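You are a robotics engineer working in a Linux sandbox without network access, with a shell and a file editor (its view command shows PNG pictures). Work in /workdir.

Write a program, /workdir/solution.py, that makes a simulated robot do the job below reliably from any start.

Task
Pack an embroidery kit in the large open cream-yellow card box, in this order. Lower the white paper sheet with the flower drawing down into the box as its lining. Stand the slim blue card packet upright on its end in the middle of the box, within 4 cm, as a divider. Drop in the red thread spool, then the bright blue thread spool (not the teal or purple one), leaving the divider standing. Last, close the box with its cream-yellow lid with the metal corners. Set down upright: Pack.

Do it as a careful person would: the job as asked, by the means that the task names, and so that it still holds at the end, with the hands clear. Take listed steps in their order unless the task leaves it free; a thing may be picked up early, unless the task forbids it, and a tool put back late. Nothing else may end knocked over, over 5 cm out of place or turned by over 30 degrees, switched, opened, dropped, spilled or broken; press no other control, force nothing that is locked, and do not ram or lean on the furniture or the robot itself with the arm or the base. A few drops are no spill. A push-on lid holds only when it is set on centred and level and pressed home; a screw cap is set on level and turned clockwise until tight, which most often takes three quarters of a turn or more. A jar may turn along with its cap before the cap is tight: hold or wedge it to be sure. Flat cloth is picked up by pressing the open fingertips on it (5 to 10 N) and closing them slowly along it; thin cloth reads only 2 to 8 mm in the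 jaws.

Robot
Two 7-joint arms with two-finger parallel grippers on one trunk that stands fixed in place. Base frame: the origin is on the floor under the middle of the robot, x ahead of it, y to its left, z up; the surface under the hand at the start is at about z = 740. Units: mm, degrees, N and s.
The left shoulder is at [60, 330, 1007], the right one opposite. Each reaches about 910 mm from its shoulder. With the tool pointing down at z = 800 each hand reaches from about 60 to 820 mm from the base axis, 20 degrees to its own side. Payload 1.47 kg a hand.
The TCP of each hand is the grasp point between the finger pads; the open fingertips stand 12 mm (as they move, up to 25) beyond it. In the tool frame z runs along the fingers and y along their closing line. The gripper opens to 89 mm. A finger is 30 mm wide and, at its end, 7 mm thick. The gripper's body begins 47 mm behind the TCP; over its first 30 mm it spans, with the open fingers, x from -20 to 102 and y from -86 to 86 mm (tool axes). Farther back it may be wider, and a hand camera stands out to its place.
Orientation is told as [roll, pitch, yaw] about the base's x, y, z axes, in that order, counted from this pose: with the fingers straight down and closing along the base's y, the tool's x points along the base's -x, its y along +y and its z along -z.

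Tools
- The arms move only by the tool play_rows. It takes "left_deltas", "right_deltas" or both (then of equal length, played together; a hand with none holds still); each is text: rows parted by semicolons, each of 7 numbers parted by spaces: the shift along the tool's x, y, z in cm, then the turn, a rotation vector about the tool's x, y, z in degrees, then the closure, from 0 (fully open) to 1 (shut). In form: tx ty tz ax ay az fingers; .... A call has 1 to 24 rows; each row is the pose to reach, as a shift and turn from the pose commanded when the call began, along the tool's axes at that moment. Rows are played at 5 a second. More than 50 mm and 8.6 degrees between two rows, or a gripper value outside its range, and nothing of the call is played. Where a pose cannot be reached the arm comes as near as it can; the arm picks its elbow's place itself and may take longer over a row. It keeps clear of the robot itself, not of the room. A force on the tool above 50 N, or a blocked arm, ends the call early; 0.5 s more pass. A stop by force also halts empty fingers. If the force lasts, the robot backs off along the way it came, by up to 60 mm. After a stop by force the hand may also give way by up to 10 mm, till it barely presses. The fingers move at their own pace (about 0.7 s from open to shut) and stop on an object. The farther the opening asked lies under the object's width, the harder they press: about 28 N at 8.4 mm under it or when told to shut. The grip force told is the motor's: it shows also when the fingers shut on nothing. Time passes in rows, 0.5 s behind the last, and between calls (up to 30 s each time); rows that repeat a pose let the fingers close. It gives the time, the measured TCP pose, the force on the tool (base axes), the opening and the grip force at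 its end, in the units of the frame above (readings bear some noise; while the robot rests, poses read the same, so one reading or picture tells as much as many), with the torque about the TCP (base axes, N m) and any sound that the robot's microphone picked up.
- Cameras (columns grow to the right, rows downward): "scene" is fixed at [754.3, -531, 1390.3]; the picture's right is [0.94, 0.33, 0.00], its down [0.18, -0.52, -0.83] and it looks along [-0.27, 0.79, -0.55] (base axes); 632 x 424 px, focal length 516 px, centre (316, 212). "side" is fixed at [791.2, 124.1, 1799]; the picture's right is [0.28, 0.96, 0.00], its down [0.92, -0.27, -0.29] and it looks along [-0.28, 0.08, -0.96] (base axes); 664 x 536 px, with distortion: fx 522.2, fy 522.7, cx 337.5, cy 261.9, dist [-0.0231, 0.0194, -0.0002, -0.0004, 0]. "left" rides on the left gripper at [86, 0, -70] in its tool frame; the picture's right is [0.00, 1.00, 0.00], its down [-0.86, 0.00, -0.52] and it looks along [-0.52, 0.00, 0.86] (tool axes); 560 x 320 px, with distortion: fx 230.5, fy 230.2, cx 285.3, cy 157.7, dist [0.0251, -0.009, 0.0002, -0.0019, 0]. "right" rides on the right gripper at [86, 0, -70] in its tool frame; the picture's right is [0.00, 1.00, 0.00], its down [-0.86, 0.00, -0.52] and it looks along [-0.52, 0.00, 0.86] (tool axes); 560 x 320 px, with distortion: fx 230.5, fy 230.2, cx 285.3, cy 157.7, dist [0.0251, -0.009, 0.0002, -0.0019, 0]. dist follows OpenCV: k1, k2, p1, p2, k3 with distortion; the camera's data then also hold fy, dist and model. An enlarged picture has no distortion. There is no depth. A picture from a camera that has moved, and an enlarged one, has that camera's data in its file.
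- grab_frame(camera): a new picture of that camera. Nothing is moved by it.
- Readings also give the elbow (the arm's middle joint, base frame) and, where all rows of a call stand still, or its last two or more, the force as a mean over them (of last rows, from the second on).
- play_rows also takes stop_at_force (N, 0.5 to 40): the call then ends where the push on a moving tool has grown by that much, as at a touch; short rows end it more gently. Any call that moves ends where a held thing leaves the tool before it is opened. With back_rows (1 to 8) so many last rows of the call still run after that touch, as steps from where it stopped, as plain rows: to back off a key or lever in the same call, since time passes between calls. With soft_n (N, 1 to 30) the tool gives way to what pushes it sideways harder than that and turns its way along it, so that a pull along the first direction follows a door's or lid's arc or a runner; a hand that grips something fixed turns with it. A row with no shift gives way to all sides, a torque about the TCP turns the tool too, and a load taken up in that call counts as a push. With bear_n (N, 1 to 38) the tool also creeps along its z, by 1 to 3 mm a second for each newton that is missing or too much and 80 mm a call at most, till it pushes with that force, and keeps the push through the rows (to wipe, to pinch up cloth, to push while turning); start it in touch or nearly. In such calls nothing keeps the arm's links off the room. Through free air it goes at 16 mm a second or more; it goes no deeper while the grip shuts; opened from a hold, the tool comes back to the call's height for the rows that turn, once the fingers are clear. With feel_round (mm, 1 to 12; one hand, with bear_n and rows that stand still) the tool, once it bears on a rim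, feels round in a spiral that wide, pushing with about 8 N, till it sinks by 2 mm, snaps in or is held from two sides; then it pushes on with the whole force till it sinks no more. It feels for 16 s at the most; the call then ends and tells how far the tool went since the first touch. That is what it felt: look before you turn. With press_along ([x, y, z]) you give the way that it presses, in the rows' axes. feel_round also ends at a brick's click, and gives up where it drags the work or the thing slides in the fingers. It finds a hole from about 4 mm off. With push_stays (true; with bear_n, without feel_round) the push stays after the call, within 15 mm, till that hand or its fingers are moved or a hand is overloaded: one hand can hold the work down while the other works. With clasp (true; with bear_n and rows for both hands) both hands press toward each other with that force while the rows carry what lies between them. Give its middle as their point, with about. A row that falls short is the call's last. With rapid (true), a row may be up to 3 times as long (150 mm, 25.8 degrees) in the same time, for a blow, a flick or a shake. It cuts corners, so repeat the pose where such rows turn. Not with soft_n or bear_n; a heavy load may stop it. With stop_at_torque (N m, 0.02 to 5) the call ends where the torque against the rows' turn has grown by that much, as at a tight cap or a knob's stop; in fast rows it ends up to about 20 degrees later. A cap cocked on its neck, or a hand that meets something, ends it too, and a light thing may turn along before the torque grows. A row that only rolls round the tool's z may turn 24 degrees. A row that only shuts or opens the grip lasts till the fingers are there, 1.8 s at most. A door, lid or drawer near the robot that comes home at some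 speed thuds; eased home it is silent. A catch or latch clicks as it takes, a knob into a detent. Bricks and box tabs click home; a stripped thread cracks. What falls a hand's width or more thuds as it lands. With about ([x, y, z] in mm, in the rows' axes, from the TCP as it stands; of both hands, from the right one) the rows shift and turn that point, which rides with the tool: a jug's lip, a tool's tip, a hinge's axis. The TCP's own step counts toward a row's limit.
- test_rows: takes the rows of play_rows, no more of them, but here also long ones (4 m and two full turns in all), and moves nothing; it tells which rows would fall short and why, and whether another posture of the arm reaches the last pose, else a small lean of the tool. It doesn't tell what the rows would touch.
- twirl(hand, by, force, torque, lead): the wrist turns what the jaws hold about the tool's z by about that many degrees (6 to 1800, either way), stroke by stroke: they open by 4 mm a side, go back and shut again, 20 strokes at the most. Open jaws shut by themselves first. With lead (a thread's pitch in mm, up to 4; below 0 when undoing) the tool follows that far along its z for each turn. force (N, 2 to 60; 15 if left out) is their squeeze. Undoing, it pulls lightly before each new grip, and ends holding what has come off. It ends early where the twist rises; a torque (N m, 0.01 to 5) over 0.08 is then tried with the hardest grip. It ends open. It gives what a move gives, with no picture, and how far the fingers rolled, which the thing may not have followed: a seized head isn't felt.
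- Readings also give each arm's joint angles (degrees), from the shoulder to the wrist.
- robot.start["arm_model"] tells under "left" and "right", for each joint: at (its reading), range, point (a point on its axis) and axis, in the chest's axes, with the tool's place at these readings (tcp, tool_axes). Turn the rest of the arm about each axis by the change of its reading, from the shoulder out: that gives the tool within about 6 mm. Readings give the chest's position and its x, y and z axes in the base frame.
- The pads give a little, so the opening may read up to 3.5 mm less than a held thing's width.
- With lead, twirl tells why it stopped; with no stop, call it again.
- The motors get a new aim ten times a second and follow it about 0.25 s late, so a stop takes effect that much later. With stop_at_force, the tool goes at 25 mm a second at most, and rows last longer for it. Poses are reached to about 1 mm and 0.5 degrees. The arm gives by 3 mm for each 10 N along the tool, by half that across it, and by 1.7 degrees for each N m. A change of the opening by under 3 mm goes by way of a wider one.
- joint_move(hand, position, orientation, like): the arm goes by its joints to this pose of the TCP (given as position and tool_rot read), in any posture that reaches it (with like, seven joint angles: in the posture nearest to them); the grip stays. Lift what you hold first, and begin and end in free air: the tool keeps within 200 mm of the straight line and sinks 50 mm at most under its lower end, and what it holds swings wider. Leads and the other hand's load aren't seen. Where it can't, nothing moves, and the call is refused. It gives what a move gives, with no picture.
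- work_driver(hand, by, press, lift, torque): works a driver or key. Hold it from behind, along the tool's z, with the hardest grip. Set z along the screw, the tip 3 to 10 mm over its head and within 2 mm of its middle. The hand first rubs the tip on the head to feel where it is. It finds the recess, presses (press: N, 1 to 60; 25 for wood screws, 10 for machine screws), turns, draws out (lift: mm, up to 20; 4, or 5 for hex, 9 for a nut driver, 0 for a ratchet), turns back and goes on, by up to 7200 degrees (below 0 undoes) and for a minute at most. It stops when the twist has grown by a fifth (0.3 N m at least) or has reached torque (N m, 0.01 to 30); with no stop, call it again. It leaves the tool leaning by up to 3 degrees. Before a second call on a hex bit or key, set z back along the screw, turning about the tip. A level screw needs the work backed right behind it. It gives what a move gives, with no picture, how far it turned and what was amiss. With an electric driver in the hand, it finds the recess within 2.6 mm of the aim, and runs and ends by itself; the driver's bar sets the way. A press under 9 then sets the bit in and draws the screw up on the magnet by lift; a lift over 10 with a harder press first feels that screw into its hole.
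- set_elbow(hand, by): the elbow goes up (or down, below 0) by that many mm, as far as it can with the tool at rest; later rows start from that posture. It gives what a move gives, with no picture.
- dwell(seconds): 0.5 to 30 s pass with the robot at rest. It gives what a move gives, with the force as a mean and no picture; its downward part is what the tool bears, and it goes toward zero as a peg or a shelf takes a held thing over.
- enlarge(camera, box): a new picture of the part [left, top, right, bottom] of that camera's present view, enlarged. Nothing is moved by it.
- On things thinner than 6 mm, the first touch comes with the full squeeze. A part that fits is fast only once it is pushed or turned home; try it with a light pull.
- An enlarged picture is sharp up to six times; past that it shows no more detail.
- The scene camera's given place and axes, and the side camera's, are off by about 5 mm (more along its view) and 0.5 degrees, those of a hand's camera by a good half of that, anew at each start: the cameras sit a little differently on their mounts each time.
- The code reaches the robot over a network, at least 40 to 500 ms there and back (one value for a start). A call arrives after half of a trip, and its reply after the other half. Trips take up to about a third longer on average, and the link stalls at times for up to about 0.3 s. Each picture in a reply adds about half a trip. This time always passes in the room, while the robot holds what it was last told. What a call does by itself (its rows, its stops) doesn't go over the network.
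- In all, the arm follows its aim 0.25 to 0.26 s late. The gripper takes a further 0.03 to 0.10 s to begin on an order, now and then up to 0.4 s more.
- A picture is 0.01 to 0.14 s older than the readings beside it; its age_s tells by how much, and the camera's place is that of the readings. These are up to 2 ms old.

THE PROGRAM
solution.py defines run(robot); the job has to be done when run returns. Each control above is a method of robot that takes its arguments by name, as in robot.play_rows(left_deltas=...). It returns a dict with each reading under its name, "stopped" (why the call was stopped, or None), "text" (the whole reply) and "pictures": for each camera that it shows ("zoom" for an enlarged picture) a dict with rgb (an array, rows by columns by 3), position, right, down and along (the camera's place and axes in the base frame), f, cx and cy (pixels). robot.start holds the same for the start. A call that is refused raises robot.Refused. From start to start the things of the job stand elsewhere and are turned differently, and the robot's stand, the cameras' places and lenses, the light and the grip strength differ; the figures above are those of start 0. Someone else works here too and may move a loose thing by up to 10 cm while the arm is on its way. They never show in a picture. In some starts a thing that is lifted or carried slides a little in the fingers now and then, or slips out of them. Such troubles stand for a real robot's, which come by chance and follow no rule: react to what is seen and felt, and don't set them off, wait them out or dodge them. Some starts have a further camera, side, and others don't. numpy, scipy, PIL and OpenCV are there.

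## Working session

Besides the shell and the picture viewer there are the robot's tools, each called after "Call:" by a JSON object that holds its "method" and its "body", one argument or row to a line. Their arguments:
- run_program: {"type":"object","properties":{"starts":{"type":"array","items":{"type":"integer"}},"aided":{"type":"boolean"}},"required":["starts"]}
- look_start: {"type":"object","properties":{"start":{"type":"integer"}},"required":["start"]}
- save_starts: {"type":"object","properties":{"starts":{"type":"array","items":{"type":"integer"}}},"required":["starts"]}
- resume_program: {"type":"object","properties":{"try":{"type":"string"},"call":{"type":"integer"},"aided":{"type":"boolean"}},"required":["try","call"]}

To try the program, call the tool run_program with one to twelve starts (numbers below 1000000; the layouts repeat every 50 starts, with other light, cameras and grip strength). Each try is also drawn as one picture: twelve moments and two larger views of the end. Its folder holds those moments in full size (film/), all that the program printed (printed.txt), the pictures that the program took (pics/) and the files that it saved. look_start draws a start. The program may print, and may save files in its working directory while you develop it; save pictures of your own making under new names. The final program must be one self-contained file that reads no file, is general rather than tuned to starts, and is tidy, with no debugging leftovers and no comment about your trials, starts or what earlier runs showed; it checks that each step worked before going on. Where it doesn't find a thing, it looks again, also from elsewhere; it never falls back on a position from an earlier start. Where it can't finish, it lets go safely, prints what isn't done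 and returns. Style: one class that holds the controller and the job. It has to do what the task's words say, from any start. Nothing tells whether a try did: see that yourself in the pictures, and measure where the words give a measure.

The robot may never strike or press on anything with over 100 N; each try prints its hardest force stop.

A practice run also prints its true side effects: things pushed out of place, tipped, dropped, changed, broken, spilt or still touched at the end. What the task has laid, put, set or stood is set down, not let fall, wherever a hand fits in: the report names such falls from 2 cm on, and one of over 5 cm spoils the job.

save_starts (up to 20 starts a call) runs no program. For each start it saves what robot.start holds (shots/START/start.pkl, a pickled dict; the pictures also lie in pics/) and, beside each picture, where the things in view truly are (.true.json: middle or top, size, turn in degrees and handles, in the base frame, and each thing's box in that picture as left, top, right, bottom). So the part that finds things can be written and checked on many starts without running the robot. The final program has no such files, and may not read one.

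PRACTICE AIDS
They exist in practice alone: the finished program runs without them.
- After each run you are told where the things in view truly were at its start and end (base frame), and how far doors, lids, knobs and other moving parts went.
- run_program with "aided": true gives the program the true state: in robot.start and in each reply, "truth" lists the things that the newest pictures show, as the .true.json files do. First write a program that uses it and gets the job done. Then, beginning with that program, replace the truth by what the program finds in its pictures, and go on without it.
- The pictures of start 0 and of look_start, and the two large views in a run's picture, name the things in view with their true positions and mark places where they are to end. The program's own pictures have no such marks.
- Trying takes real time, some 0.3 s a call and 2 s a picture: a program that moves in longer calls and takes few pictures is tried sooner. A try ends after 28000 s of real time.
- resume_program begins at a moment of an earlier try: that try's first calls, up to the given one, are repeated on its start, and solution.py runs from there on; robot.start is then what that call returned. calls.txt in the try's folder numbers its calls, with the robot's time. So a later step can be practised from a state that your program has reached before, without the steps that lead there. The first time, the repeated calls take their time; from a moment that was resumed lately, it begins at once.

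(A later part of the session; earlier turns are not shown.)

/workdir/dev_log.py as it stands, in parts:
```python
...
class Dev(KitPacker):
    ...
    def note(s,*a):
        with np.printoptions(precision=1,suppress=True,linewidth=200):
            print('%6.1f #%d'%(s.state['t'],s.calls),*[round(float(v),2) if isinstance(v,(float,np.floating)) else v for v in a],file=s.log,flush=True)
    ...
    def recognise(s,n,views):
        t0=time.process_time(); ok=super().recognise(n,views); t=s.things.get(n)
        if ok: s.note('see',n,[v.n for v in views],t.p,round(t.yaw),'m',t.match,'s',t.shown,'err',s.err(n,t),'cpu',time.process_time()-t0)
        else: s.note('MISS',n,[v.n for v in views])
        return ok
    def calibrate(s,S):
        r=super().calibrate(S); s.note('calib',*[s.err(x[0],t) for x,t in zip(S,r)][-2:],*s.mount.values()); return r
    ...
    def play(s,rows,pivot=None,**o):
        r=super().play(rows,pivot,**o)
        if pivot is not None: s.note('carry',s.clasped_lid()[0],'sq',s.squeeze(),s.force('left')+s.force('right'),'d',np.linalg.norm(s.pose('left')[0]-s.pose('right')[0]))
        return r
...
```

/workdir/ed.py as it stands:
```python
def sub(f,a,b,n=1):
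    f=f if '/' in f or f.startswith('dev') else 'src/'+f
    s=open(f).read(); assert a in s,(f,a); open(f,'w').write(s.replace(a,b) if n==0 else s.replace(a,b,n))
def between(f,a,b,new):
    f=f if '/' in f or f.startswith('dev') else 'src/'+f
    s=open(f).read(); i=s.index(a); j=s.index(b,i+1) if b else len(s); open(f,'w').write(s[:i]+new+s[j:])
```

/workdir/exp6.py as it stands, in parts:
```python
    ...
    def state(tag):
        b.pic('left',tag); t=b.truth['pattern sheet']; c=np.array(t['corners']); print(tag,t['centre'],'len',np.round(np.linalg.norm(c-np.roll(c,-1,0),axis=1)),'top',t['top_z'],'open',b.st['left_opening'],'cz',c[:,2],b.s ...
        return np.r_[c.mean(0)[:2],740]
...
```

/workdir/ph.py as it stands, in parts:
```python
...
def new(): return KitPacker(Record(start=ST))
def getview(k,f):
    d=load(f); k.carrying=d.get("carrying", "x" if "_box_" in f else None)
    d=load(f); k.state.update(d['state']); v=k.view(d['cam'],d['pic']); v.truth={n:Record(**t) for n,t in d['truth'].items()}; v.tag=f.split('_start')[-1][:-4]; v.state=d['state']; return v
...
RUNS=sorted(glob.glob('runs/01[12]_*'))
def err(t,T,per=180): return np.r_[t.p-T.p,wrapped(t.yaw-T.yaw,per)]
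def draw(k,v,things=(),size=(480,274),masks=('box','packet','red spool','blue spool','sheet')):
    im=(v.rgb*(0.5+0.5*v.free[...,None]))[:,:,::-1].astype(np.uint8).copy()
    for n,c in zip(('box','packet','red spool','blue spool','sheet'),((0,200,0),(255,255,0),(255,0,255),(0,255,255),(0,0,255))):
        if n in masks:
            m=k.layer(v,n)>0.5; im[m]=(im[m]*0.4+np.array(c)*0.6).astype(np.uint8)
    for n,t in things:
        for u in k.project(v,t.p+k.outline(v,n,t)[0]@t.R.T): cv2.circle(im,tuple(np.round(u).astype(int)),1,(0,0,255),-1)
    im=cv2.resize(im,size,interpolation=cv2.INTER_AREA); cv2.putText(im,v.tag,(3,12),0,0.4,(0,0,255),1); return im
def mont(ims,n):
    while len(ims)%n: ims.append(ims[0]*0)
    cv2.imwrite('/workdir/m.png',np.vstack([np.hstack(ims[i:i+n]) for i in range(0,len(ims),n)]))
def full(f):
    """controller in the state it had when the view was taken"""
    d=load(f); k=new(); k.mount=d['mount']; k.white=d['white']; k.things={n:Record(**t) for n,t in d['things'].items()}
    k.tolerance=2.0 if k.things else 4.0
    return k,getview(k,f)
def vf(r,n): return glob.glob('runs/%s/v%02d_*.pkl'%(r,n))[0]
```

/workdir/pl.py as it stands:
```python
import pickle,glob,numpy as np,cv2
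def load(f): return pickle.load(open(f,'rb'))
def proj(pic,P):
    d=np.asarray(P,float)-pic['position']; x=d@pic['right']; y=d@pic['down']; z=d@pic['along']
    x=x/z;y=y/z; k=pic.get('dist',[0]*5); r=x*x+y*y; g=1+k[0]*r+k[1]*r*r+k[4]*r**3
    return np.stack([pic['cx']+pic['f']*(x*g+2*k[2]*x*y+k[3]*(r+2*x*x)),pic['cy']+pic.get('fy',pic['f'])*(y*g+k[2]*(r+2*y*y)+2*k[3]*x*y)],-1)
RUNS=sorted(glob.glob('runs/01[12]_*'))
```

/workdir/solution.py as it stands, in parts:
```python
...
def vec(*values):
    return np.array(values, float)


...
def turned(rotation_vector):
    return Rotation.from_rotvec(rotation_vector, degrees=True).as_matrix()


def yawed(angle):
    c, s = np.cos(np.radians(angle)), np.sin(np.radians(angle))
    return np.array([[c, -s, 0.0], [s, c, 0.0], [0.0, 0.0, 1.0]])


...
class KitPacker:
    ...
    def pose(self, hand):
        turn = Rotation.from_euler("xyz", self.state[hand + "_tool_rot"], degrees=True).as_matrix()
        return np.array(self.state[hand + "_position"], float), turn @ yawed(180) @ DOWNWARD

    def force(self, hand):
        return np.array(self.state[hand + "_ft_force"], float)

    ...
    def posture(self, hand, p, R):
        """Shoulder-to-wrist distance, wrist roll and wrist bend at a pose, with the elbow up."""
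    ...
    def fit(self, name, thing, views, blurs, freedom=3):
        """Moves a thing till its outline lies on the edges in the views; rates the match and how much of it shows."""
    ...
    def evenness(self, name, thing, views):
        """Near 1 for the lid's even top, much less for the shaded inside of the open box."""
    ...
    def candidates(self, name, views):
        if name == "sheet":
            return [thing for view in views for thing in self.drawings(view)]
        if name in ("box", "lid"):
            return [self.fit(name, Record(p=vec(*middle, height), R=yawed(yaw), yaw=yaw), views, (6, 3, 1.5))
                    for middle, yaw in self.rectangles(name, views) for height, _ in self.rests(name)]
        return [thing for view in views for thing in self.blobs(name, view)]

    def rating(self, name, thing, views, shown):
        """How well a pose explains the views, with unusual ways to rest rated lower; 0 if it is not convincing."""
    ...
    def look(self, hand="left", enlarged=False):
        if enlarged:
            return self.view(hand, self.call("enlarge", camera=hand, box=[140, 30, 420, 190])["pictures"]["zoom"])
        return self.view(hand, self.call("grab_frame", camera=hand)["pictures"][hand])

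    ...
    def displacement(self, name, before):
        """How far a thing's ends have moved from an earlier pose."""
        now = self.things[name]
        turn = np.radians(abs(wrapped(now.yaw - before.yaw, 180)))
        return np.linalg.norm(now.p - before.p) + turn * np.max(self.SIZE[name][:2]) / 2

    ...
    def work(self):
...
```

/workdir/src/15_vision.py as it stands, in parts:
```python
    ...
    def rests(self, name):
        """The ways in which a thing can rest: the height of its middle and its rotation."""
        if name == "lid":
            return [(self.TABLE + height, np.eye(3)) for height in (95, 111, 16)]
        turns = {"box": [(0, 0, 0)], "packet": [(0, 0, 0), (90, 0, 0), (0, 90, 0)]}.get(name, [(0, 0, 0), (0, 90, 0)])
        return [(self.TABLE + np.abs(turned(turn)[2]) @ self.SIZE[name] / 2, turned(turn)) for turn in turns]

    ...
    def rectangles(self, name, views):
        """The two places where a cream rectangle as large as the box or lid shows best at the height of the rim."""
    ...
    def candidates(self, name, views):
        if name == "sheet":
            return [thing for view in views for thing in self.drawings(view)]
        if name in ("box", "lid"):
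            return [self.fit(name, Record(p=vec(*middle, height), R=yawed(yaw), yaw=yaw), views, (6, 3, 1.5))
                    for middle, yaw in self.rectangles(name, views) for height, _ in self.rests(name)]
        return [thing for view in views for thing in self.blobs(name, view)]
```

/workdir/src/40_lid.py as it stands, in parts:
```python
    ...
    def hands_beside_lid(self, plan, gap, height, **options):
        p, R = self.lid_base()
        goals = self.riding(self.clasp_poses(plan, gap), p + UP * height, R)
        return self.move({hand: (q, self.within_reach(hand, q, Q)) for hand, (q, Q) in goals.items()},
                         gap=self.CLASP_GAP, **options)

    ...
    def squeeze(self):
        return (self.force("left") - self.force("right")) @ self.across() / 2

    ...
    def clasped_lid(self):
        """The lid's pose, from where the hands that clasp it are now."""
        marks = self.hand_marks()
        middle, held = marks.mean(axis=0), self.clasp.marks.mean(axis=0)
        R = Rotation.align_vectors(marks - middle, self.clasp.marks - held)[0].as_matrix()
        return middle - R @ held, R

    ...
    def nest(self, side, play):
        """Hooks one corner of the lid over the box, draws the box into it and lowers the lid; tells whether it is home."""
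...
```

```bash
cd /workdir; python - <<'E'
from ed import *
sub('dev_log.py',"""'d',np.linalg.norm(s.pose('left')[0]-s.pose('right')[0]))""","""'d',np.linalg.norm(s.pose('left')[0]-s.pose('right')[0]),*[np.round(s.state[h+'_joint angles']).astype(int) for h in s.HANDS],round(s.posture('right',*s.pose('right'))[0]))
        if pivot is not None and r and 'left the' in r: s.note(s.state['text'])""")
E
cat > x2.py <<'E'

def run(robot):
    d=Dev(robot); d.done=set(d.CONTENTS)
    d.SIZE=dict(d.SIZE)
    d.CONTENTS=()
    d.things['sheet']=Record(p=vec(450,300,740),R=np.eye(3),yaw=0)
    try: d.work()
    except Exception as e:
        d.note(traceback.format_exc()); print('CRASH',repr(e))
    print('end t',d.state['t'],'calls',d.calls)
E
cat src/*.py dev_log.py x2.py > solution.py
cat > q4.py <<'E'
from ph import *
ims=[]
for r,ns,n,tol in [('020_start1',[24,25],'lid',4),('020_start0',[27,28],'lid',4),('020_start5',[1,2,3],'box',4),('020_start23',[1,2,3],'box',4),('020_start39',[1,2,3],'box',4)]:
    V=[]
    for i in ns: k,v=full(vf(r,i)); V.append(v)
    k.tolerance=tol; T=v.truth[n]
    t=k.fit(n,T,V,(6,3,1.5)); print(r,ns,err(t,T),t.match,t.shown,k.evenness(n,t,V),[ (err(c,T),round(c.match,2)) for c in k.candidates(n,V)] if n=='box' else '')
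    if n=='lid': ims+=[draw(k,v,[(n,t)],masks=('box',)) for v in V]
    elif len(ims)<9: ims+=[draw(k,v,[(n,t)],masks=('box',)) for v in V[:2]]
mont(ims[:9],3)
E
python q4.py
```

```text
020_start1 [24, 25] [-3.5 -0.7  0.  -0.7] 0.4298759622945433 0.25 0.9190867070017683 
020_start0 [27, 28] [ 0.5  0.3  0.  -0.1] 0.4788298572307975 0.25 0.9326550455498093 
020_start5 [1, 2, 3] [8.4 0.6 0.  0. ] 0.8047450838584427 0.7666666666666667 0.5725860739971018 [(array([-321.4, -193. ,    0. ,   -5.1]), np.float64(0.63)), (array([-27.3,  33.5,   0. , -89.5]), np.float64(0.4))]
020_start23 [1, 2, 3] [ 4.9  1.1  0.  -0.2] 0.7674475478158841 0.775 0.5538791528983265 [(array([-273.4, -285.7,    0. ,    2.5]), np.float64(0.36)), (array([ 38.4, -32.6,   0. ,  89.7]), np.float64(0.41))]
020_start39 [1, 2, 3] [3.5 0.9 0.  0. ] 0.8402295758162593 0.8666666666666667 0.5954536802238514 [(array([-18.8,  44.7,   0. , -89.9]), np.float64(0.38)), (array([-296.7, -199.1,    0. ,   16.8]), np.float64(0.62))]
```

Call:
{"method": "run_program", "body": {
  "starts": [0,23],
  "aided": true
}}

```text
start 0: the program ran to its end; ended at 123 s after 68 calls; force stops 0; side effects: none; picture: runs/022_start0/film.png
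truly, at the start (base frame, mm): pattern sheet middle [480.0, 300.0, 740.0]; cream storage box middle [740.0, 220.0, 802.0], turned 0.0 degrees; bead pack middle [566.0, 535.0, 795.0], turned 170.0 degrees; cream storage box top [740.0, 220.0, 744.0], turned 0.0 degrees; thread spool middle [450.0, 450.0, 755.0], turned -105.0 degrees; thread spool middle [450.0, 530.0, 755.0], turned -105.0 degrees; cream storage box lid middle [430.0, 0.0, 835.0], turned 0.0 degrees; archive box lid middle [430.0, 0.0, 806.0], turned 0.0 degrees; archive box middle [430.0, 0.0, 778.0], turned 0.0 degrees; lint roller middle [610.0, 710.0, 766.0], turned -85.0 degrees
truly, at the end (base frame, mm): pattern sheet middle [480.0, 300.0, 740.0]; cream storage box middle [740.0, 220.0, 802.0], turned 0.0 degrees; bead pack middle [566.0, 535.0, 795.0], turned 170.0 degrees; cream storage box top [740.0, 220.0, 744.0], turned 0.0 degrees; thread spool middle [450.0, 450.0, 755.0], turned -105.0 degrees; thread spool middle [450.0, 530.0, 755.0], turned -105.0 degrees; cream storage box lid middle [694.0, 188.0, 875.0], turned 0.0 degrees; teal iron dial middle [996.0, 102.0, 830.0], turned to 0.0 degrees (shut 0.0, open 270.0); teal iron middle [996.0, 102.0, 824.0], turned 82.0 degrees; archive box lid middle [430.0, 0.0, 806.0], turned 0.0 degrees
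truly, parts that move: teal iron dial turns from 0 (shut) to 270 (open) degrees: 0 at the start, 0 to 0 on the way, 0 at the end
Stopped: the lid is not to be seen. Not done: lid.
end t 123.0 calls 68

start 23: the program ran to its end; ended at 154 s after 80 calls; force stops 0; side effects: none; picture: runs/022_start23/film.png
truly, at the start (base frame, mm): pattern sheet middle [380.0, 300.0, 740.0]; cream storage box middle [639.0, 251.0, 802.0], turned 88.0 degrees; bead pack middle [302.0, 361.0, 795.0], turned 106.0 degrees; cream storage box top [639.0, 251.0, 744.0], turned 88.0 degrees; thread spool middle [350.0, 450.0, 755.0], turned -105.0 degrees; thread spool middle [350.0, 530.0, 755.0], turned -105.0 degrees; cream storage box lid middle [330.0, 0.0, 835.0], turned 0.0 degrees; archive box lid middle [330.0, 0.0, 806.0], turned 0.0 degrees; archive box middle [330.0, 0.0, 778.0], turned 0.0 degrees
truly, at the end (base frame, mm): pattern sheet middle [380.0, 300.0, 740.0]; cream storage box middle [639.0, 251.0, 802.0], turned 88.0 degrees; bead pack middle [302.0, 361.0, 795.0], turned 106.0 degrees; cream storage box top [639.0, 251.0, 744.0], turned 88.0 degrees; thread spool middle [350.0, 450.0, 755.0], turned -105.0 degrees; thread spool middle [350.0, 530.0, 755.0], turned -105.0 degrees; cream storage box lid middle [605.0, 216.0, 875.0], turned 78.0 degrees; teal iron dial middle [896.0, 102.0, 830.0], turned to 0.0 degrees (shut 0.0, open 270.0); teal iron middle [896.0, 102.0, 824.0], turned 82.0 degrees; thread spool middle [870.0, 300.0, 768.0], turned -90.0 degrees; teal iron rest middle [895.0, 100.0, 746.0], turned -90.0 degrees; bobbin middle [825.0, 355.0, 746.0], turned -90.0 degrees; thread spool middle [890.0, 355.0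, 768.0], turned -90.0 degrees
truly, parts that move: teal iron dial turns from 0 (shut) to 270 (open) degrees: 0 at the start, 0 to 0 on the way, 0 at the end
Stopped: the lid is not to be seen. Not done: lid.
end t 154.4 calls 80
```

View /workdir/m.png

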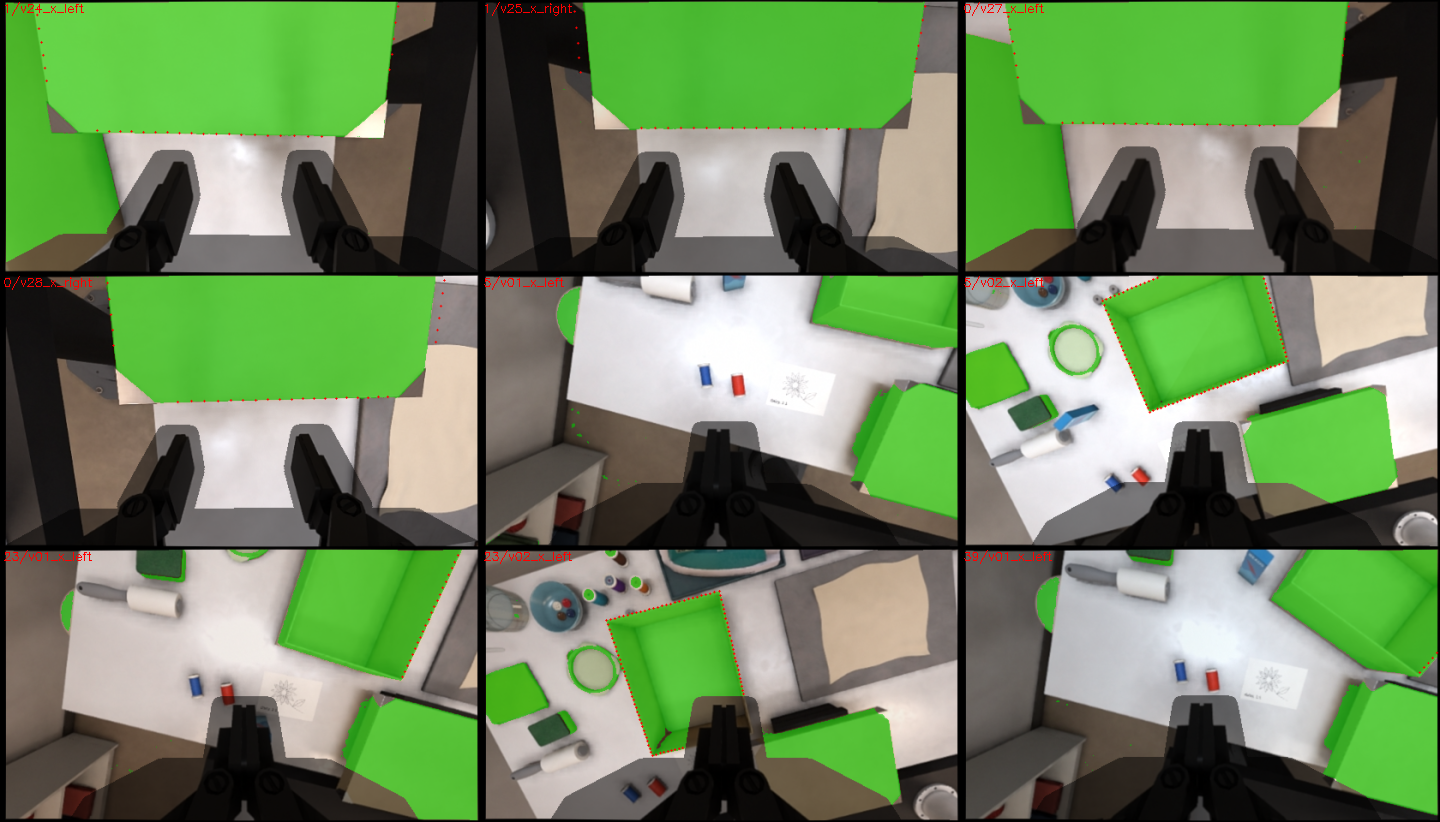

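```bash
cd /workdir; for s in 0 23; do echo; grep -A90 namespace runs/022_start$s/log.txt | grep -v "TRUE\|MISS\|see " | cut -c1-260 | head -42; done
```

```text
  39.9 #17 namespace(side=90, offset=40, lean=9, pitch=22, turn=np.float64(0.03423755413032836), cost=np.float64(3.722606295670856))
  46.4 #23 calib [-0.4 -0.   0.   0. ] [-0.3  0.   0.   0. ] [ 2.1  2.7 -2.3 -0.3 -0.3  0. ] [ 1.9 -0.5 -4.7 -0.1  0.2  0.1]
  56.1 #27 carry [429.7  -0.1 852.7] sq 21.65 [-0.4 -0.7 -1.4] d 348.7 [ 21 -22  -1 159  33  32 -98] [ 44 -24 -26 160  15  28 -86] 251
  57.9 #28 carry [429.8   0.8 888.5] sq 21.85 [ 1.7  0.3 -1.5] d 348.6 [ 18 -27  -1 156  28  39 -94] [ 41 -29 -23 157  11  35 -81] 263
  58.7 #29 carry [429.4   0.3 894.1] sq 23.25 [-1.2  1.5 -0.6] d 348.3 [ 18 -28   0 156  28  40 -93] [ 40 -30 -23 157  10  36 -80] 265
  60.5 #30 carry [478.2  33.7 894.3] sq 20.1 [-0.4 -0.6 -2.1] d 348.91 [  17  -19   -6  148   27   42 -100] [ 47 -17 -25 147  17  34 -83] 314
  62.2 #31 carry [527.1  66.7 894.8] sq 20.5 [ 0.1 -0.2 -1.5] d 348.71 [  15  -10  -11  139   28   44 -106] [ 50  -5 -27 135  25  35 -87] 367
  64.0 #32 carry [574.6 100.7 894.6] sq 20.35 [ 0.1 -0.7  0. ] d 348.71 [  13   -1  -14  129   29   47 -112] [ 50   7 -26 122  31  38 -89] 420
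  65.8 #33 carry [622.3 135.  894.2] sq 20.65 [-0.2 -0.7  0.1] d 348.5 [  10    8  -16  118   32   52 -116] [ 48  18 -24 109  34  43 -89] 472
  67.6 #34 carry [669.5 169.5 894.6] sq 21.65 [ 0.5 -0.3 -0.1] d 348.7 [   6   18  -17  105   33   57 -119] [ 44  28 -22  93  35  48 -86] 527
  69.2 #35   stop stopped in row 6 (right hand): the held thing left the tool; the comma [655.3 366.5 921.5] [-0.5  1.9 -2. ] open 63.9
  69.2 #35 carry [698.5 191.7 893.7] sq 1.75 [-1.   0.3 -2.6] d 350.01 [   3   24  -16   96   34   60 -120] [ 42  36 -21  82  34  52 -84] 563
  69.2 #35 t: 69.2
left_position: [655.3, 366.5, 921.5]
left_tool_rot: [-9.4, 20.5, 87.2]
left_ft_force: [-0.5, 1.9, -2.0]
left_moment: [0.02, -0.05, -0.03]
left_opening: 63.9
left_gripper_force: 0.1
left_joint angles: [3.1, 24.1, -16.4, 96.4, 33.5, 60.5, -119.8]
left_elbow: [226.0, 334.8, 1252.8]
right_position: [657.8, 16.5, 923.2]
right_tool_rot: [9.3, 20.0, -86.9]
right_ft_force: [-0.5, -1.6, -0.6]
right_moment: [0.0, 0.0, 0.01]
right_opening: 64.0
right_gripper_force: 0.1
right_joint angles: [41.6, 35.9, -20.8, 81.8, 34.3, 51.8, -83.9]
right_elbow: [229.5, -202.6, 1216.7]
left joints allow a turn about the tool's z of: [60.0, -310.0]
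right joints allow a turn about the tool's z of: [270.0, -100.0]
chest position: [-0.0, -0.2, 1006.9]
chest axes: [[1.0, 0.0, 0.0001], [0.0, 1.0, 0.0], [-0.0001, 0.0, 1.0]]
stopped in row 6 (right hand): the held thing left the tool; the commanded pose is now the measured one
 121.6 #67 Traceback (most recent call last):
  File "solution.py", line 1033, in work
    self.close_box()
    ~~~~~~~~~~~~~~^^
  File "solution.py", line 978, in close_box
    self.find("lid")
    ~~~~~~~~~^^^^^^^
  File "solution.py", line 579, in find

  51.8 #25 namespace(side=0, offset=25, lean=0, pitch=22, turn=np.float64(87.91152433115263), cost=np.float64(3.989248941384542))
  62.7 #32 calib [ 2.1  0.8  0.  -0.3] [ 1.4  0.1  0.  -0. ] [ 0.9  1.8  5.5  0.1 -0.1  0.1] [-0.6  0.6 -1.  -0.4 -0.1 -0.2]
  72.7 #36 carry [334.8   0.2 852.9] sq 21.96 [0.5 0.  0.5] d 279.41 [  25   26    7   95    8   77 -150] [  4 -44  76 147  32  45  53] 308
  74.6 #37 carry [334.8   0.4 888.2] sq 22.36 [-0.1 -0.5 -0.6] d 279.3 [  25   24    8   92    8   82 -149] [  6 -46  69 144  29  51  52] 320
  75.5 #38 carry [335.2  -0.5 893.9] sq 22.58 [-1.1 -0.2 -1.7] d 279.39 [  25   24    8   91    8   83 -150] [  7 -46  68 144  29  52  53] 322
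  77.5 #39 carry [366.1  22.8 893.2] sq 21.89 [-0.1 -0.6  0.1] d 279.32 [  21   23    5   92   10   82 -148] [  6 -42  66 146  27  46  42] 315
  79.4 #40 carry [398.1  46.7 892.5] sq 20.63 [ 0.4 -0.9  0.1] d 279.51 [  17   22    3   94   11   81 -146] [  4 -35  63 146  24  39  31] 312
  81.4 #41 carry [429.1  71.3 892. ] sq 21.61 [-0.3  1.2 -0.8] d 279.33 [  13   22    0   94   13   80 -143] [  2 -28  60 146  21  33  19] 314
  83.3 #42 carry [460.9  95.8 891.9] sq 19.61 [ 0.6  0.4 -2. ] d 279.34 [  10   22   -2   94   14   79 -140] [ -2 -19  58 143  17  28   8] 326
  85.3 #43 carry [493.3 120.9 891.8] sq 20.16 [-0.1  1.5 -0.8] d 279.05 [   7   22   -4   94   16   79 -137] [ -6  -9  57 138  10  27  -1] 352
  87.2 #44 carry [525.  146.4 892.9] sq 19.17 [-0.2  1.1  0.8] d 279.13 [   4   23   -6   94   18   78 -134] [-10   2  56 131   0  27  -8] 385
  89.2 #45 carry [556.9 172.1 893.3] sq 18.38 [-0.2  0.4 -0.4] d 279.34 [   2   24   -8   93   20   77 -129] [-10  14  54 121  -8  31 -15] 428
  91.1 #46 carry [589.  198.9 894.2] sq 19.3 [-0.5  0.2 -1.1] d 279.3 [   0   24  -10   92   21   76 -124] [ -6  26  50 108 -15  37 -24] 480
  92.9 #47   stop stopped in row 6 (right hand): the held thing left the tool; the comma [612.  359.1 926.5] [ 0.1 -0.2  0.7] open 64.3
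  92.9 #47 carry [609.8 216.4 894.4] sq -0.6 [ 0.4  0.8 -1.2] d 280.63 [  -1   24  -11   92   22   74 -121] [ -4  33  49  98 -17  42 -31] 516
  92.9 #47 t: 92.9
left_position: [612.0, 359.1, 926.5]
left_tool_rot: [1.5, 18.4, 78.4]
left_ft_force: [0.1, -0.2, 0.7]
left_moment: [-0.03, 0.01, -0.03]
left_opening: 64.3
left_gripper_force: 0.0
left_joint angles: [-0.8, 24.2, -10.8, 91.8, 21.6, 74.3, -120.6]
left_elbow: [226.0, 340.0, 1252.5]
right_position: [553.2, 84.7, 925.0]
right_tool_rot: [1.2, 21.7, -102.1]
right_ft_force: [0.3, 1.0, -1.9]
right_moment: [-0.02, 0.04, 0.01]
right_opening: 63.7
right_gripper_force: 0.1
right_joint angles: [-3.9, 33.4, 48.9, 98.1, -16.9, 41.6, -30.7]
right_elbow: [252.8, -302.8, 1231.4]
left joints allow a turn about the tool's z of: [60.0, -310.0]
right joints allow a turn about the tool's z of: [230.0, -170.0]
chest position: [0.4, 0.2, 1007.1]
chest axes: [[1.0, 0.0001, -0.0004], [-0.0001, 1.0, -0.0003], [0.0004, 0.0003, 1.0]]
stopped in row 6 (right hand): the held thing left the tool; the commanded pose is now the measured one
 152.7 #79 Traceback (most recent call last):
  File "solution.py", line 1033, in work
    self.close_box()
    ~~~~~~~~~~~~~~^^
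  File "solution.py", line 978, in close_box
```

```bash
cd /workdir; python - <<'E'
from ed import *
sub('dev_log.py',""",*[np.round(s.state[h+'_joint angles']).astype(int) for h in s.HANDS],round(s.posture('right',*s.pose('right'))[0]))
        if pivot is not None and r and 'left the' in r: s.note(s.state['text'])""",""",*[np.round(100*np.array(s.state[h+'_moment'])).astype(int) for h in s.HANDS],s.state['left_opening'],s.state['right_opening'])""")
# box seeds: both ways round
sub('15_vision.py','''            return [self.fit(name, Record(p=vec(*middle, height), R=yawed(yaw), yaw=yaw), views, (6, 3, 1.5))
                    for middle, yaw in self.rectangles(name, views) for height, _ in self.rests(name)]''','''            return [self.fit(name, Record(p=vec(*middle, height), R=yawed(yaw + turn), yaw=yaw + turn), views, (10, 6, 3, 1.5))
                    for (middle, yaw), turn, (height, _) in product(self.rectangles(name, views), (0, 90), self.rests(name))]''')
E
cat src/*.py dev_log.py x2.py > solution.py
cat > q2.py <<'E'
from ph import *
for r in sorted(glob.glob('runs/019_*')+glob.glob('runs/020_*'))+RUNS:
    k=new(); V=[getview(k,f) for f in sorted(glob.glob(r+'/v*.pkl'))[:3]]
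    out=[]
    for n in ('box','lid'):
        c=k.candidates(n,V); T=V[0].truth[n]
        good=[t for t in c if np.linalg.norm(t.p-T.p)<14]; bad=[t for t in c if np.linalg.norm(t.p-T.p)>=14]
        out+=[n,'good %.2f %.2f'%(max([k.rating(n,t,V,.45) for t in good]+[0]),max([t.match for t in good]+[0])),'bad %.2f'%max([k.rating(n,t,V,.45) for t in bad]+[0])]
    print(r[5:],*out)
E
python q2.py
```

```text
019_start14 box good 1.12 0.85 bad 0.71 lid good 0.82 0.64 bad 0.00
019_start2 box good 1.13 0.91 bad 0.79 lid good 0.98 0.80 bad 0.00
019_start30 box good 0.85 0.58 bad 0.00 lid good 0.90 0.72 bad 0.67
020_start0 box good 1.02 0.74 bad 0.00 lid good 0.83 0.63 bad 0.00
020_start1 box good 1.15 0.91 bad 0.00 lid good 0.91 0.74 bad 0.00
020_start20 box good 1.16 0.91 bad 0.73 lid good 0.94 0.76 bad 0.00
020_start23 box good 1.00 0.77 bad 0.00 lid good 0.86 0.68 bad 0.69
020_start39 box good 1.10 0.84 bad 0.00 lid good 0.87 0.68 bad 0.00
020_start5 box good 1.03 0.80 bad 0.00 lid good 0.83 0.65 bad 0.00
020_start7 box good 0.93 0.66 bad 0.00 lid good 0.66 0.49 bad 0.00
020_start9 box good 0.96 0.72 bad 0.76 lid good 0.74 0.57 bad 0.00
011_start0 box good 1.01 0.74 bad 0.00 lid good 0.82 0.62 bad 0.00
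011_start20 box good 1.16 0.92 bad 0.73 lid good 0.91 0.73 bad 0.00
011_start38 box good 1.15 0.88 bad 0.00 lid good 0.91 0.73 bad 0.00
011_start9 box good 0.97 0.73 bad 0.73 lid good 0.79 0.62 bad 0.00
012_start1 box good 1.15 0.91 bad 0.00 lid good 0.92 0.74 bad 0.00
012_start10 box good 1.02 0.78 bad 0.00 lid good 0.82 0.65 bad 0.00
012_start14 box good 1.12 0.85 bad 0.71 lid good 0.83 0.65 bad 0.00
012_start18 box good 1.07 0.84 bad 0.00 lid good 0.89 0.70 bad 0.00
012_start2 box good 1.14 0.92 bad 0.79 lid good 1.02 0.83 bad 0.00
012_start23 box good 1.00 0.77 bad 0.00 lid good 0.88 0.70 bad 0.68
012_start3 box good 0.95 0.69 bad 0.00 lid good 0.79 0.60 bad 0.00
012_start30 box good 0.85 0.59 bad 0.00 lid good 0.89 0.71 bad 0.00
012_start33 box good 1.01 0.77 bad 0.00 lid good 0.77 0.59 bad 0.00
012_start39 box good 1.09 0.83 bad 0.00 lid good 0.84 0.66 bad 0.00
012_start5 box good 1.04 0.81 bad 0.00 lid good 0.84 0.65 bad 0.00
012_start7 box good 0.92 0.66 bad 0.00 lid good 0.00 0.48 bad 0.00
```

Call:
{"method": "run_program", "body": {
  "starts": [0,23],
  "aided": true
}}

```text
start 0: the program ran to its end; ended at 126 s after 68 calls; force stops 0; side effects: none; picture: runs/023_start0/film.png
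truly, at the start (base frame, mm): pattern sheet middle [480.0, 300.0, 740.0]; cream storage box middle [740.0, 220.0, 802.0], turned 0.0 degrees; bead pack middle [566.0, 535.0, 795.0], turned 170.0 degrees; cream storage box top [740.0, 220.0, 744.0], turned 0.0 degrees; thread spool middle [450.0, 450.0, 755.0], turned -105.0 degrees; thread spool middle [450.0, 530.0, 755.0], turned -105.0 degrees; cream storage box lid middle [430.0, 0.0, 835.0], turned 0.0 degrees; archive box lid middle [430.0, 0.0, 806.0], turned 0.0 degrees; archive box middle [430.0, 0.0, 778.0], turned 0.0 degrees; lint roller middle [610.0, 710.0, 766.0], turned -85.0 degrees
truly, at the end (base frame, mm): pattern sheet middle [480.0, 300.0, 740.0]; cream storage box middle [740.0, 220.0, 802.0], turned 0.0 degrees; bead pack middle [566.0, 535.0, 795.0], turned 170.0 degrees; cream storage box top [740.0, 220.0, 744.0], turned 0.0 degrees; thread spool middle [450.0, 450.0, 755.0], turned -105.0 degrees; thread spool middle [450.0, 530.0, 755.0], turned -105.0 degrees; cream storage box lid middle [707.0, 196.0, 877.0], turned 0.0 degrees; teal iron dial middle [996.0, 102.0, 830.0], turned to 0.0 degrees (shut 0.0, open 270.0); teal iron middle [996.0, 102.0, 824.0], turned 82.0 degrees; archive box lid middle [430.0, 0.0, 806.0], turned 0.0 degrees
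truly, parts that move: teal iron dial turns from 0 (shut) to 270 (open) degrees: 0 at the start, 0 to 0 on the way, 0 at the end
Stopped: the lid is not to be seen. Not done: lid.
end t 126.3 calls 68

start 23: the program ran to its end; ended at 166 s after 79 calls; force stops 0; side effects: none; picture: runs/023_start23/film.png
truly, at the start (base frame, mm): pattern sheet middle [380.0, 300.0, 740.0]; cream storage box middle [639.0, 251.0, 802.0], turned 88.0 degrees; bead pack middle [302.0, 361.0, 795.0], turned 106.0 degrees; cream storage box top [639.0, 251.0, 744.0], turned 88.0 degrees; thread spool middle [350.0, 450.0, 755.0], turned -105.0 degrees; thread spool middle [350.0, 530.0, 755.0], turned -105.0 degrees; cream storage box lid middle [330.0, 0.0, 835.0], turned 0.0 degrees; archive box lid middle [330.0, 0.0, 806.0], turned 0.0 degrees; archive box middle [330.0, 0.0, 778.0], turned 0.0 degrees
truly, at the end (base frame, mm): pattern sheet middle [380.0, 300.0, 740.0]; cream storage box middle [639.0, 251.0, 802.0], turned 88.0 degrees; bead pack middle [302.0, 361.0, 795.0], turned 106.0 degrees; cream storage box top [639.0, 251.0, 744.0], turned 88.0 degrees; thread spool middle [350.0, 450.0, 755.0], turned -105.0 degrees; thread spool middle [350.0, 530.0, 755.0], turned -105.0 degrees; cream storage box lid middle [581.0, 194.0, 871.0], turned 72.0 degrees; teal iron dial middle [896.0, 102.0, 830.0], turned to 0.0 degrees (shut 0.0, open 270.0); teal iron middle [896.0, 102.0, 824.0], turned 82.0 degrees; thread spool middle [870.0, 300.0, 768.0], turned -90.0 degrees; teal iron rest middle [895.0, 100.0, 746.0], turned -90.0 degrees; bobbin middle [825.0, 355.0, 746.0], turned -90.0 degrees; thread spool middle [890.0, 355.0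, 768.0], turned -90.0 degrees
truly, parts that move: teal iron dial turns from 0 (shut) to 270 (open) degrees: 0 at the start, 0 to 0 on the way, 0 at the end
Stopped: the lid is not to be seen. Not done: lid.
end t 165.4 calls 79
```

```bash
cd /workdir; for s in 0 23; do echo; grep "carry\|stop" runs/023_start$s/log.txt | cut -c1-160 | head -24; done
```

```text
  54.8 #27 carry [429.1   0.6 852.2] sq 21.61 [ 0.2 -0.4  0.3] d 348.9 [ 33   6 -24] [-35  -6  19] 65.1 64.4
  56.6 #28 carry [429.7  -0.1 888.2] sq 21.7 [ 0.5 -1.8 -0.2] d 348.5 [ 36   6 -31] [-34  -1  20] 64.9 64.4
  57.4 #29 carry [429.8   0.8 894.3] sq 21.95 [ 0.8  0.9 -1.5] d 348.7 [ 30  19 -10] [-33 -11  21] 65.2 64.7
  59.2 #30 carry [478.9  34.7 894.2] sq 20.35 [-1.2  1.7 -0.8] d 348.9 [ 32  13 -28] [-32  -3  20] 65.2 64.7
  60.9 #31 carry [528.8  69.3 894.7] sq 20.3 [ 1.1 -0.4 -1.1] d 348.71 [ 31  10 -33] [-35  -5  34] 64.7 64.7
  62.7 #32 carry [577.8 104.1 895.5] sq 20.9 [ 0.1  1.6 -1. ] d 348.5 [ 34   6 -37] [-35  -4  39] 65.2 64.7
  64.5 #33 carry [626.9 139.4 894.9] sq 20.65 [-0.6  0.5 -1.8] d 348.41 [ 33   7 -35] [-39   0  51] 65.2 64.7
  66.3 #34 carry [675.1 174.7 894.6] sq 20.85 [ 0.4 -0.7 -0.4] d 348.52 [ 32   4 -32] [-39   1  54] 65.2 64.8
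  68.0 #35   stop stopped in row 6 (right hand): the held thing left the tool; the comma [665.9 374.3 921.5] [-1.2  1.2 -1.3] open 64.0
  68.0 #35 carry [709.7 199.9 893.7] sq 1.65 [-1.7 -0.9 -2.4] d 349.73 [-14  -6   0] [5 1 2] 64.0 64.0

  65.0 #28 carry [334.8  -0.7 853.1] sq 21.51 [ 0.  -0.6 -1.4] d 279.26 [  8 -33 -19] [-5 31  2] 64.8 64.7
  66.9 #29 carry [335.1   0.1 887.9] sq 22.05 [-0.3  1.   0. ] d 279.56 [  5 -26  -7] [ 2 31  8] 64.8 64.7
  68.1 #30 carry [334.6  -0.2 894.1] sq 21.8 [-1.2  0.8 -1.9] d 279.09 [ 11 -31 -10] [-11  32   3] 64.8 64.7
  70.0 #31 carry [366.   23.5 893. ] sq 21.57 [ 0.2 -0.3 -1.3] d 279.29 [  1 -33 -16] [ 2 30 13] 64.8 64.7
  71.9 #32 carry [397.2  47.8 891.6] sq 20.42 [1.  0.4 0.3] d 279.37 [ -4 -31 -19] [ 2 31 26] 64.8 64.7
  73.9 #33 carry [428.6  71.7 891.4] sq 20.25 [ 1.2  0.7 -1. ] d 279.4 [  7 -25 -16] [-4 33 24] 64.2 64.7
  75.8 #34 carry [460.3  96.2 891.9] sq 19.89 [-0.2 -1.6 -1.3] d 279.54 [ 14 -27 -17] [-15  25  31] 64.2 64.7
  77.8 #35 carry [492.6 121.2 892.2] sq 19.16 [-0.2 -0.8 -0.2] d 279.39 [ 14 -27 -17] [-13  27  35] 64.2 64.7
  79.7 #36 carry [524.8 146.4 892.2] sq 18.81 [ 1.1 -0.4 -1.4] d 279.45 [ 23 -20 -21] [-21  16  32] 64.2 64.7
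  81.6 #37 carry [555.5 171.1 893.6] sq 19.0 [ 0.1  0.2 -0.1] d 279.21 [ 24 -15 -14] [-18  13  44] 64.2 64.7
  83.9 #38   stop stopped in row 6 (right hand): the held thing left the tool; the comma [626.6 329.7 924.7] [ 0.   0.1 -0.1] open 63.9
  83.9 #38 carry [585.7 195.7 893.9] sq 0.33 [-0.9 -0.2 -0.7] d 280.15 [-1 -2  1] [-3 -1  2] 63.9 64.0
```

```bash
cd /workdir; python - <<'E'
from ed import *
between('40_lid.py','        for gap, height in ((25, 150), (14, 45)):','        if self.hands_beside_lid(plan, 9, 0','''        if not self.recognise("box", box_views):
            return False
        for gap, height in ((25, 150), (14, 45)):
            self.hands_beside_lid(plan, gap, height)
            views, self.tolerance = [self.look(hand) for hand in self.HANDS], 4.0
            if not self.recognise("lid", views) or self.displacement("lid", before) > 20:
                return False
            lid_views += views
            self.things["box"], self.things["lid"] = self.calibrate(
                self.sightings + [("box", self.things["box"], box_views), ("lid", self.things["lid"], lid_views)])[-2:]
''')
between('40_lid.py','    def carry(self','    def nest(','''    def clasp_rows(self, hand, pivot, shift, swing, parts):
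        """A hand's rows for carrying the lid, giving way to the twist on its wrist so that both fingertips bear."""
        p, R = self.pose(hand)
        relief = yawed(1.3 * self.state[hand + "_moment"][2])
        return [(p + relief @ (pivot - p) + shift * k, turned(swing * k) @ relief @ R, self.CLASP_GAP) for k in parts]

    def carry(self, p, R, step=10.0, rows=6, turn=1.5, **options):
        """Takes the clasped lid straight to a pose, so many rows at a time; tells whether it got there freely."""
        for _ in range(40):
            p0, R0 = self.clasped_lid()
            swing = Rotation.from_matrix(R @ R0.T).as_rotvec(degrees=True)
            count = int(np.ceil(max(np.linalg.norm(p - p0) / step, np.linalg.norm(swing) / turn, 1)))
            parts = np.linspace(0, 1, count + 1)[1:rows + 1]
            stopped = self.play({hand: self.clasp_rows(hand, p0, p - p0, swing, parts) for hand in self.HANDS},
                                p0, bear_n=self.SQUEEZE, clasp=True, **options)
            if stopped or self.squeeze() < self.SQUEEZE / 3 or (self.force("left") + self.force("right"))[2] > 5:
                return False
            if count <= rows:
                return np.linalg.norm(self.clasped_lid()[0] - p) < 8
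        return False

''')
E
cat src/*.py dev_log.py x2.py > solution.py
```

```text
(no output)
```

Call:
{"method": "run_program", "body": {
  "starts": [0,23,1],
  "aided": true
}}

```text
start 0: the program ran to its end; ended at 106 s after 60 calls; force stops 0; side effects: none; picture: runs/024_start0/film.png
truly, at the start (base frame, mm): pattern sheet middle [480.0, 300.0, 740.0]; cream storage box middle [740.0, 220.0, 802.0], turned 0.0 degrees; bead pack middle [566.0, 535.0, 795.0], turned 170.0 degrees; cream storage box top [740.0, 220.0, 744.0], turned 0.0 degrees; thread spool middle [450.0, 450.0, 755.0], turned -105.0 degrees; thread spool middle [450.0, 530.0, 755.0], turned -105.0 degrees; cream storage box lid middle [430.0, 0.0, 835.0], turned 0.0 degrees; archive box lid middle [430.0, 0.0, 806.0], turned 0.0 degrees; archive box middle [430.0, 0.0, 778.0], turned 0.0 degrees; lint roller middle [610.0, 710.0, 766.0], turned -85.0 degrees
truly, at the end (base frame, mm): pattern sheet middle [480.0, 300.0, 740.0]; cream storage box middle [748.0, 227.0, 802.0], turned 0.0 degrees; bead pack middle [566.0, 535.0, 795.0], turned 170.0 degrees; cream storage box top [748.0, 227.0, 744.0], turned 0.0 degrees; thread spool middle [450.0, 450.0, 755.0], turned -105.0 degrees; thread spool middle [450.0, 530.0, 755.0], turned -105.0 degrees; cream storage box lid middle [749.0, 227.0, 851.0], turned 0.0 degrees
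truly, parts that move: teal iron dial turns from 0 (shut) to 270 (open) degrees: 0 at the start, 0 to 0 on the way, 0 at the end
end t 105.5 calls 60

start 23: the program ran to its end; ended at 125 s after 63 calls; force stops 0; side effects: none; picture: runs/024_start23/film.png
truly, at the start (base frame, mm): pattern sheet middle [380.0, 300.0, 740.0]; cream storage box middle [639.0, 251.0, 802.0], turned 88.0 degrees; bead pack middle [302.0, 361.0, 795.0], turned 106.0 degrees; cream storage box top [639.0, 251.0, 744.0], turned 88.0 degrees; thread spool middle [350.0, 450.0, 755.0], turned -105.0 degrees; thread spool middle [350.0, 530.0, 755.0], turned -105.0 degrees; cream storage box lid middle [330.0, 0.0, 835.0], turned 0.0 degrees; archive box lid middle [330.0, 0.0, 806.0], turned 0.0 degrees; archive box middle [330.0, 0.0, 778.0], turned 0.0 degrees
truly, at the end (base frame, mm): pattern sheet middle [380.0, 300.0, 740.0]; cream storage box middle [644.0, 258.0, 802.0], turned 88.0 degrees; bead pack middle [302.0, 361.0, 795.0], turned 106.0 degrees; cream storage box top [644.0, 258.0, 744.0], turned 88.0 degrees; thread spool middle [350.0, 450.0, 755.0], turned -105.0 degrees; thread spool middle [350.0, 530.0, 755.0], turned -105.0 degrees; cream storage box lid middle [643.0, 257.0, 851.0], turned 87.0 degrees; lint roller middle [510.0, 710.0, 766.0], turned -85.0 degrees
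truly, parts that move: teal iron dial turns from 0 (shut) to 270 (open) degrees: 0 at the start, 0 to 0 on the way, 0 at the end
end t 124.9 calls 63

start 1: the program ran to its end; ended at 120 s after 61 calls; force stops 0; side effects: none; picture: runs/024_start1/film.png
truly, at the start (base frame, mm): pattern sheet middle [480.0, 250.0, 740.0]; cream storage box middle [729.0, 134.0, 802.0], turned 13.0 degrees; bead pack middle [428.0, 536.0, 795.0], turned 161.0 degrees; cream storage box top [729.0, 134.0, 744.0], turned 13.0 degrees; thread spool middle [450.0, 400.0, 755.0], turned -105.0 degrees; thread spool middle [450.0, 480.0, 755.0], turned -105.0 degrees; cream storage box lid middle [430.0, -50.0, 835.0], turned 0.0 degrees; archive box lid middle [430.0, -50.0, 806.0], turned 0.0 degrees; archive box middle [430.0, -50.0, 778.0], turned 0.0 degrees
truly, at the end (base frame, mm): pattern sheet middle [480.0, 250.0, 740.0]; cream storage box middle [736.0, 143.0, 802.0], turned 13.0 degrees; bead pack middle [428.0, 536.0, 795.0], turned 161.0 degrees; cream storage box top [736.0, 143.0, 744.0], turned 13.0 degrees; thread spool middle [450.0, 400.0, 755.0], turned -105.0 degrees; thread spool middle [450.0, 480.0, 755.0], turned -105.0 degrees; cream storage box lid middle [736.0, 143.0, 851.0], turned 13.0 degrees; lint roller middle [610.0, 660.0, 766.0], turned -85.0 degrees
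truly, parts that move: teal iron dial turns from 0 (shut) to 270 (open) degrees: 0 at the start, 0 to 0 on the way, 0 at the end
end t 119.5 calls 61
```

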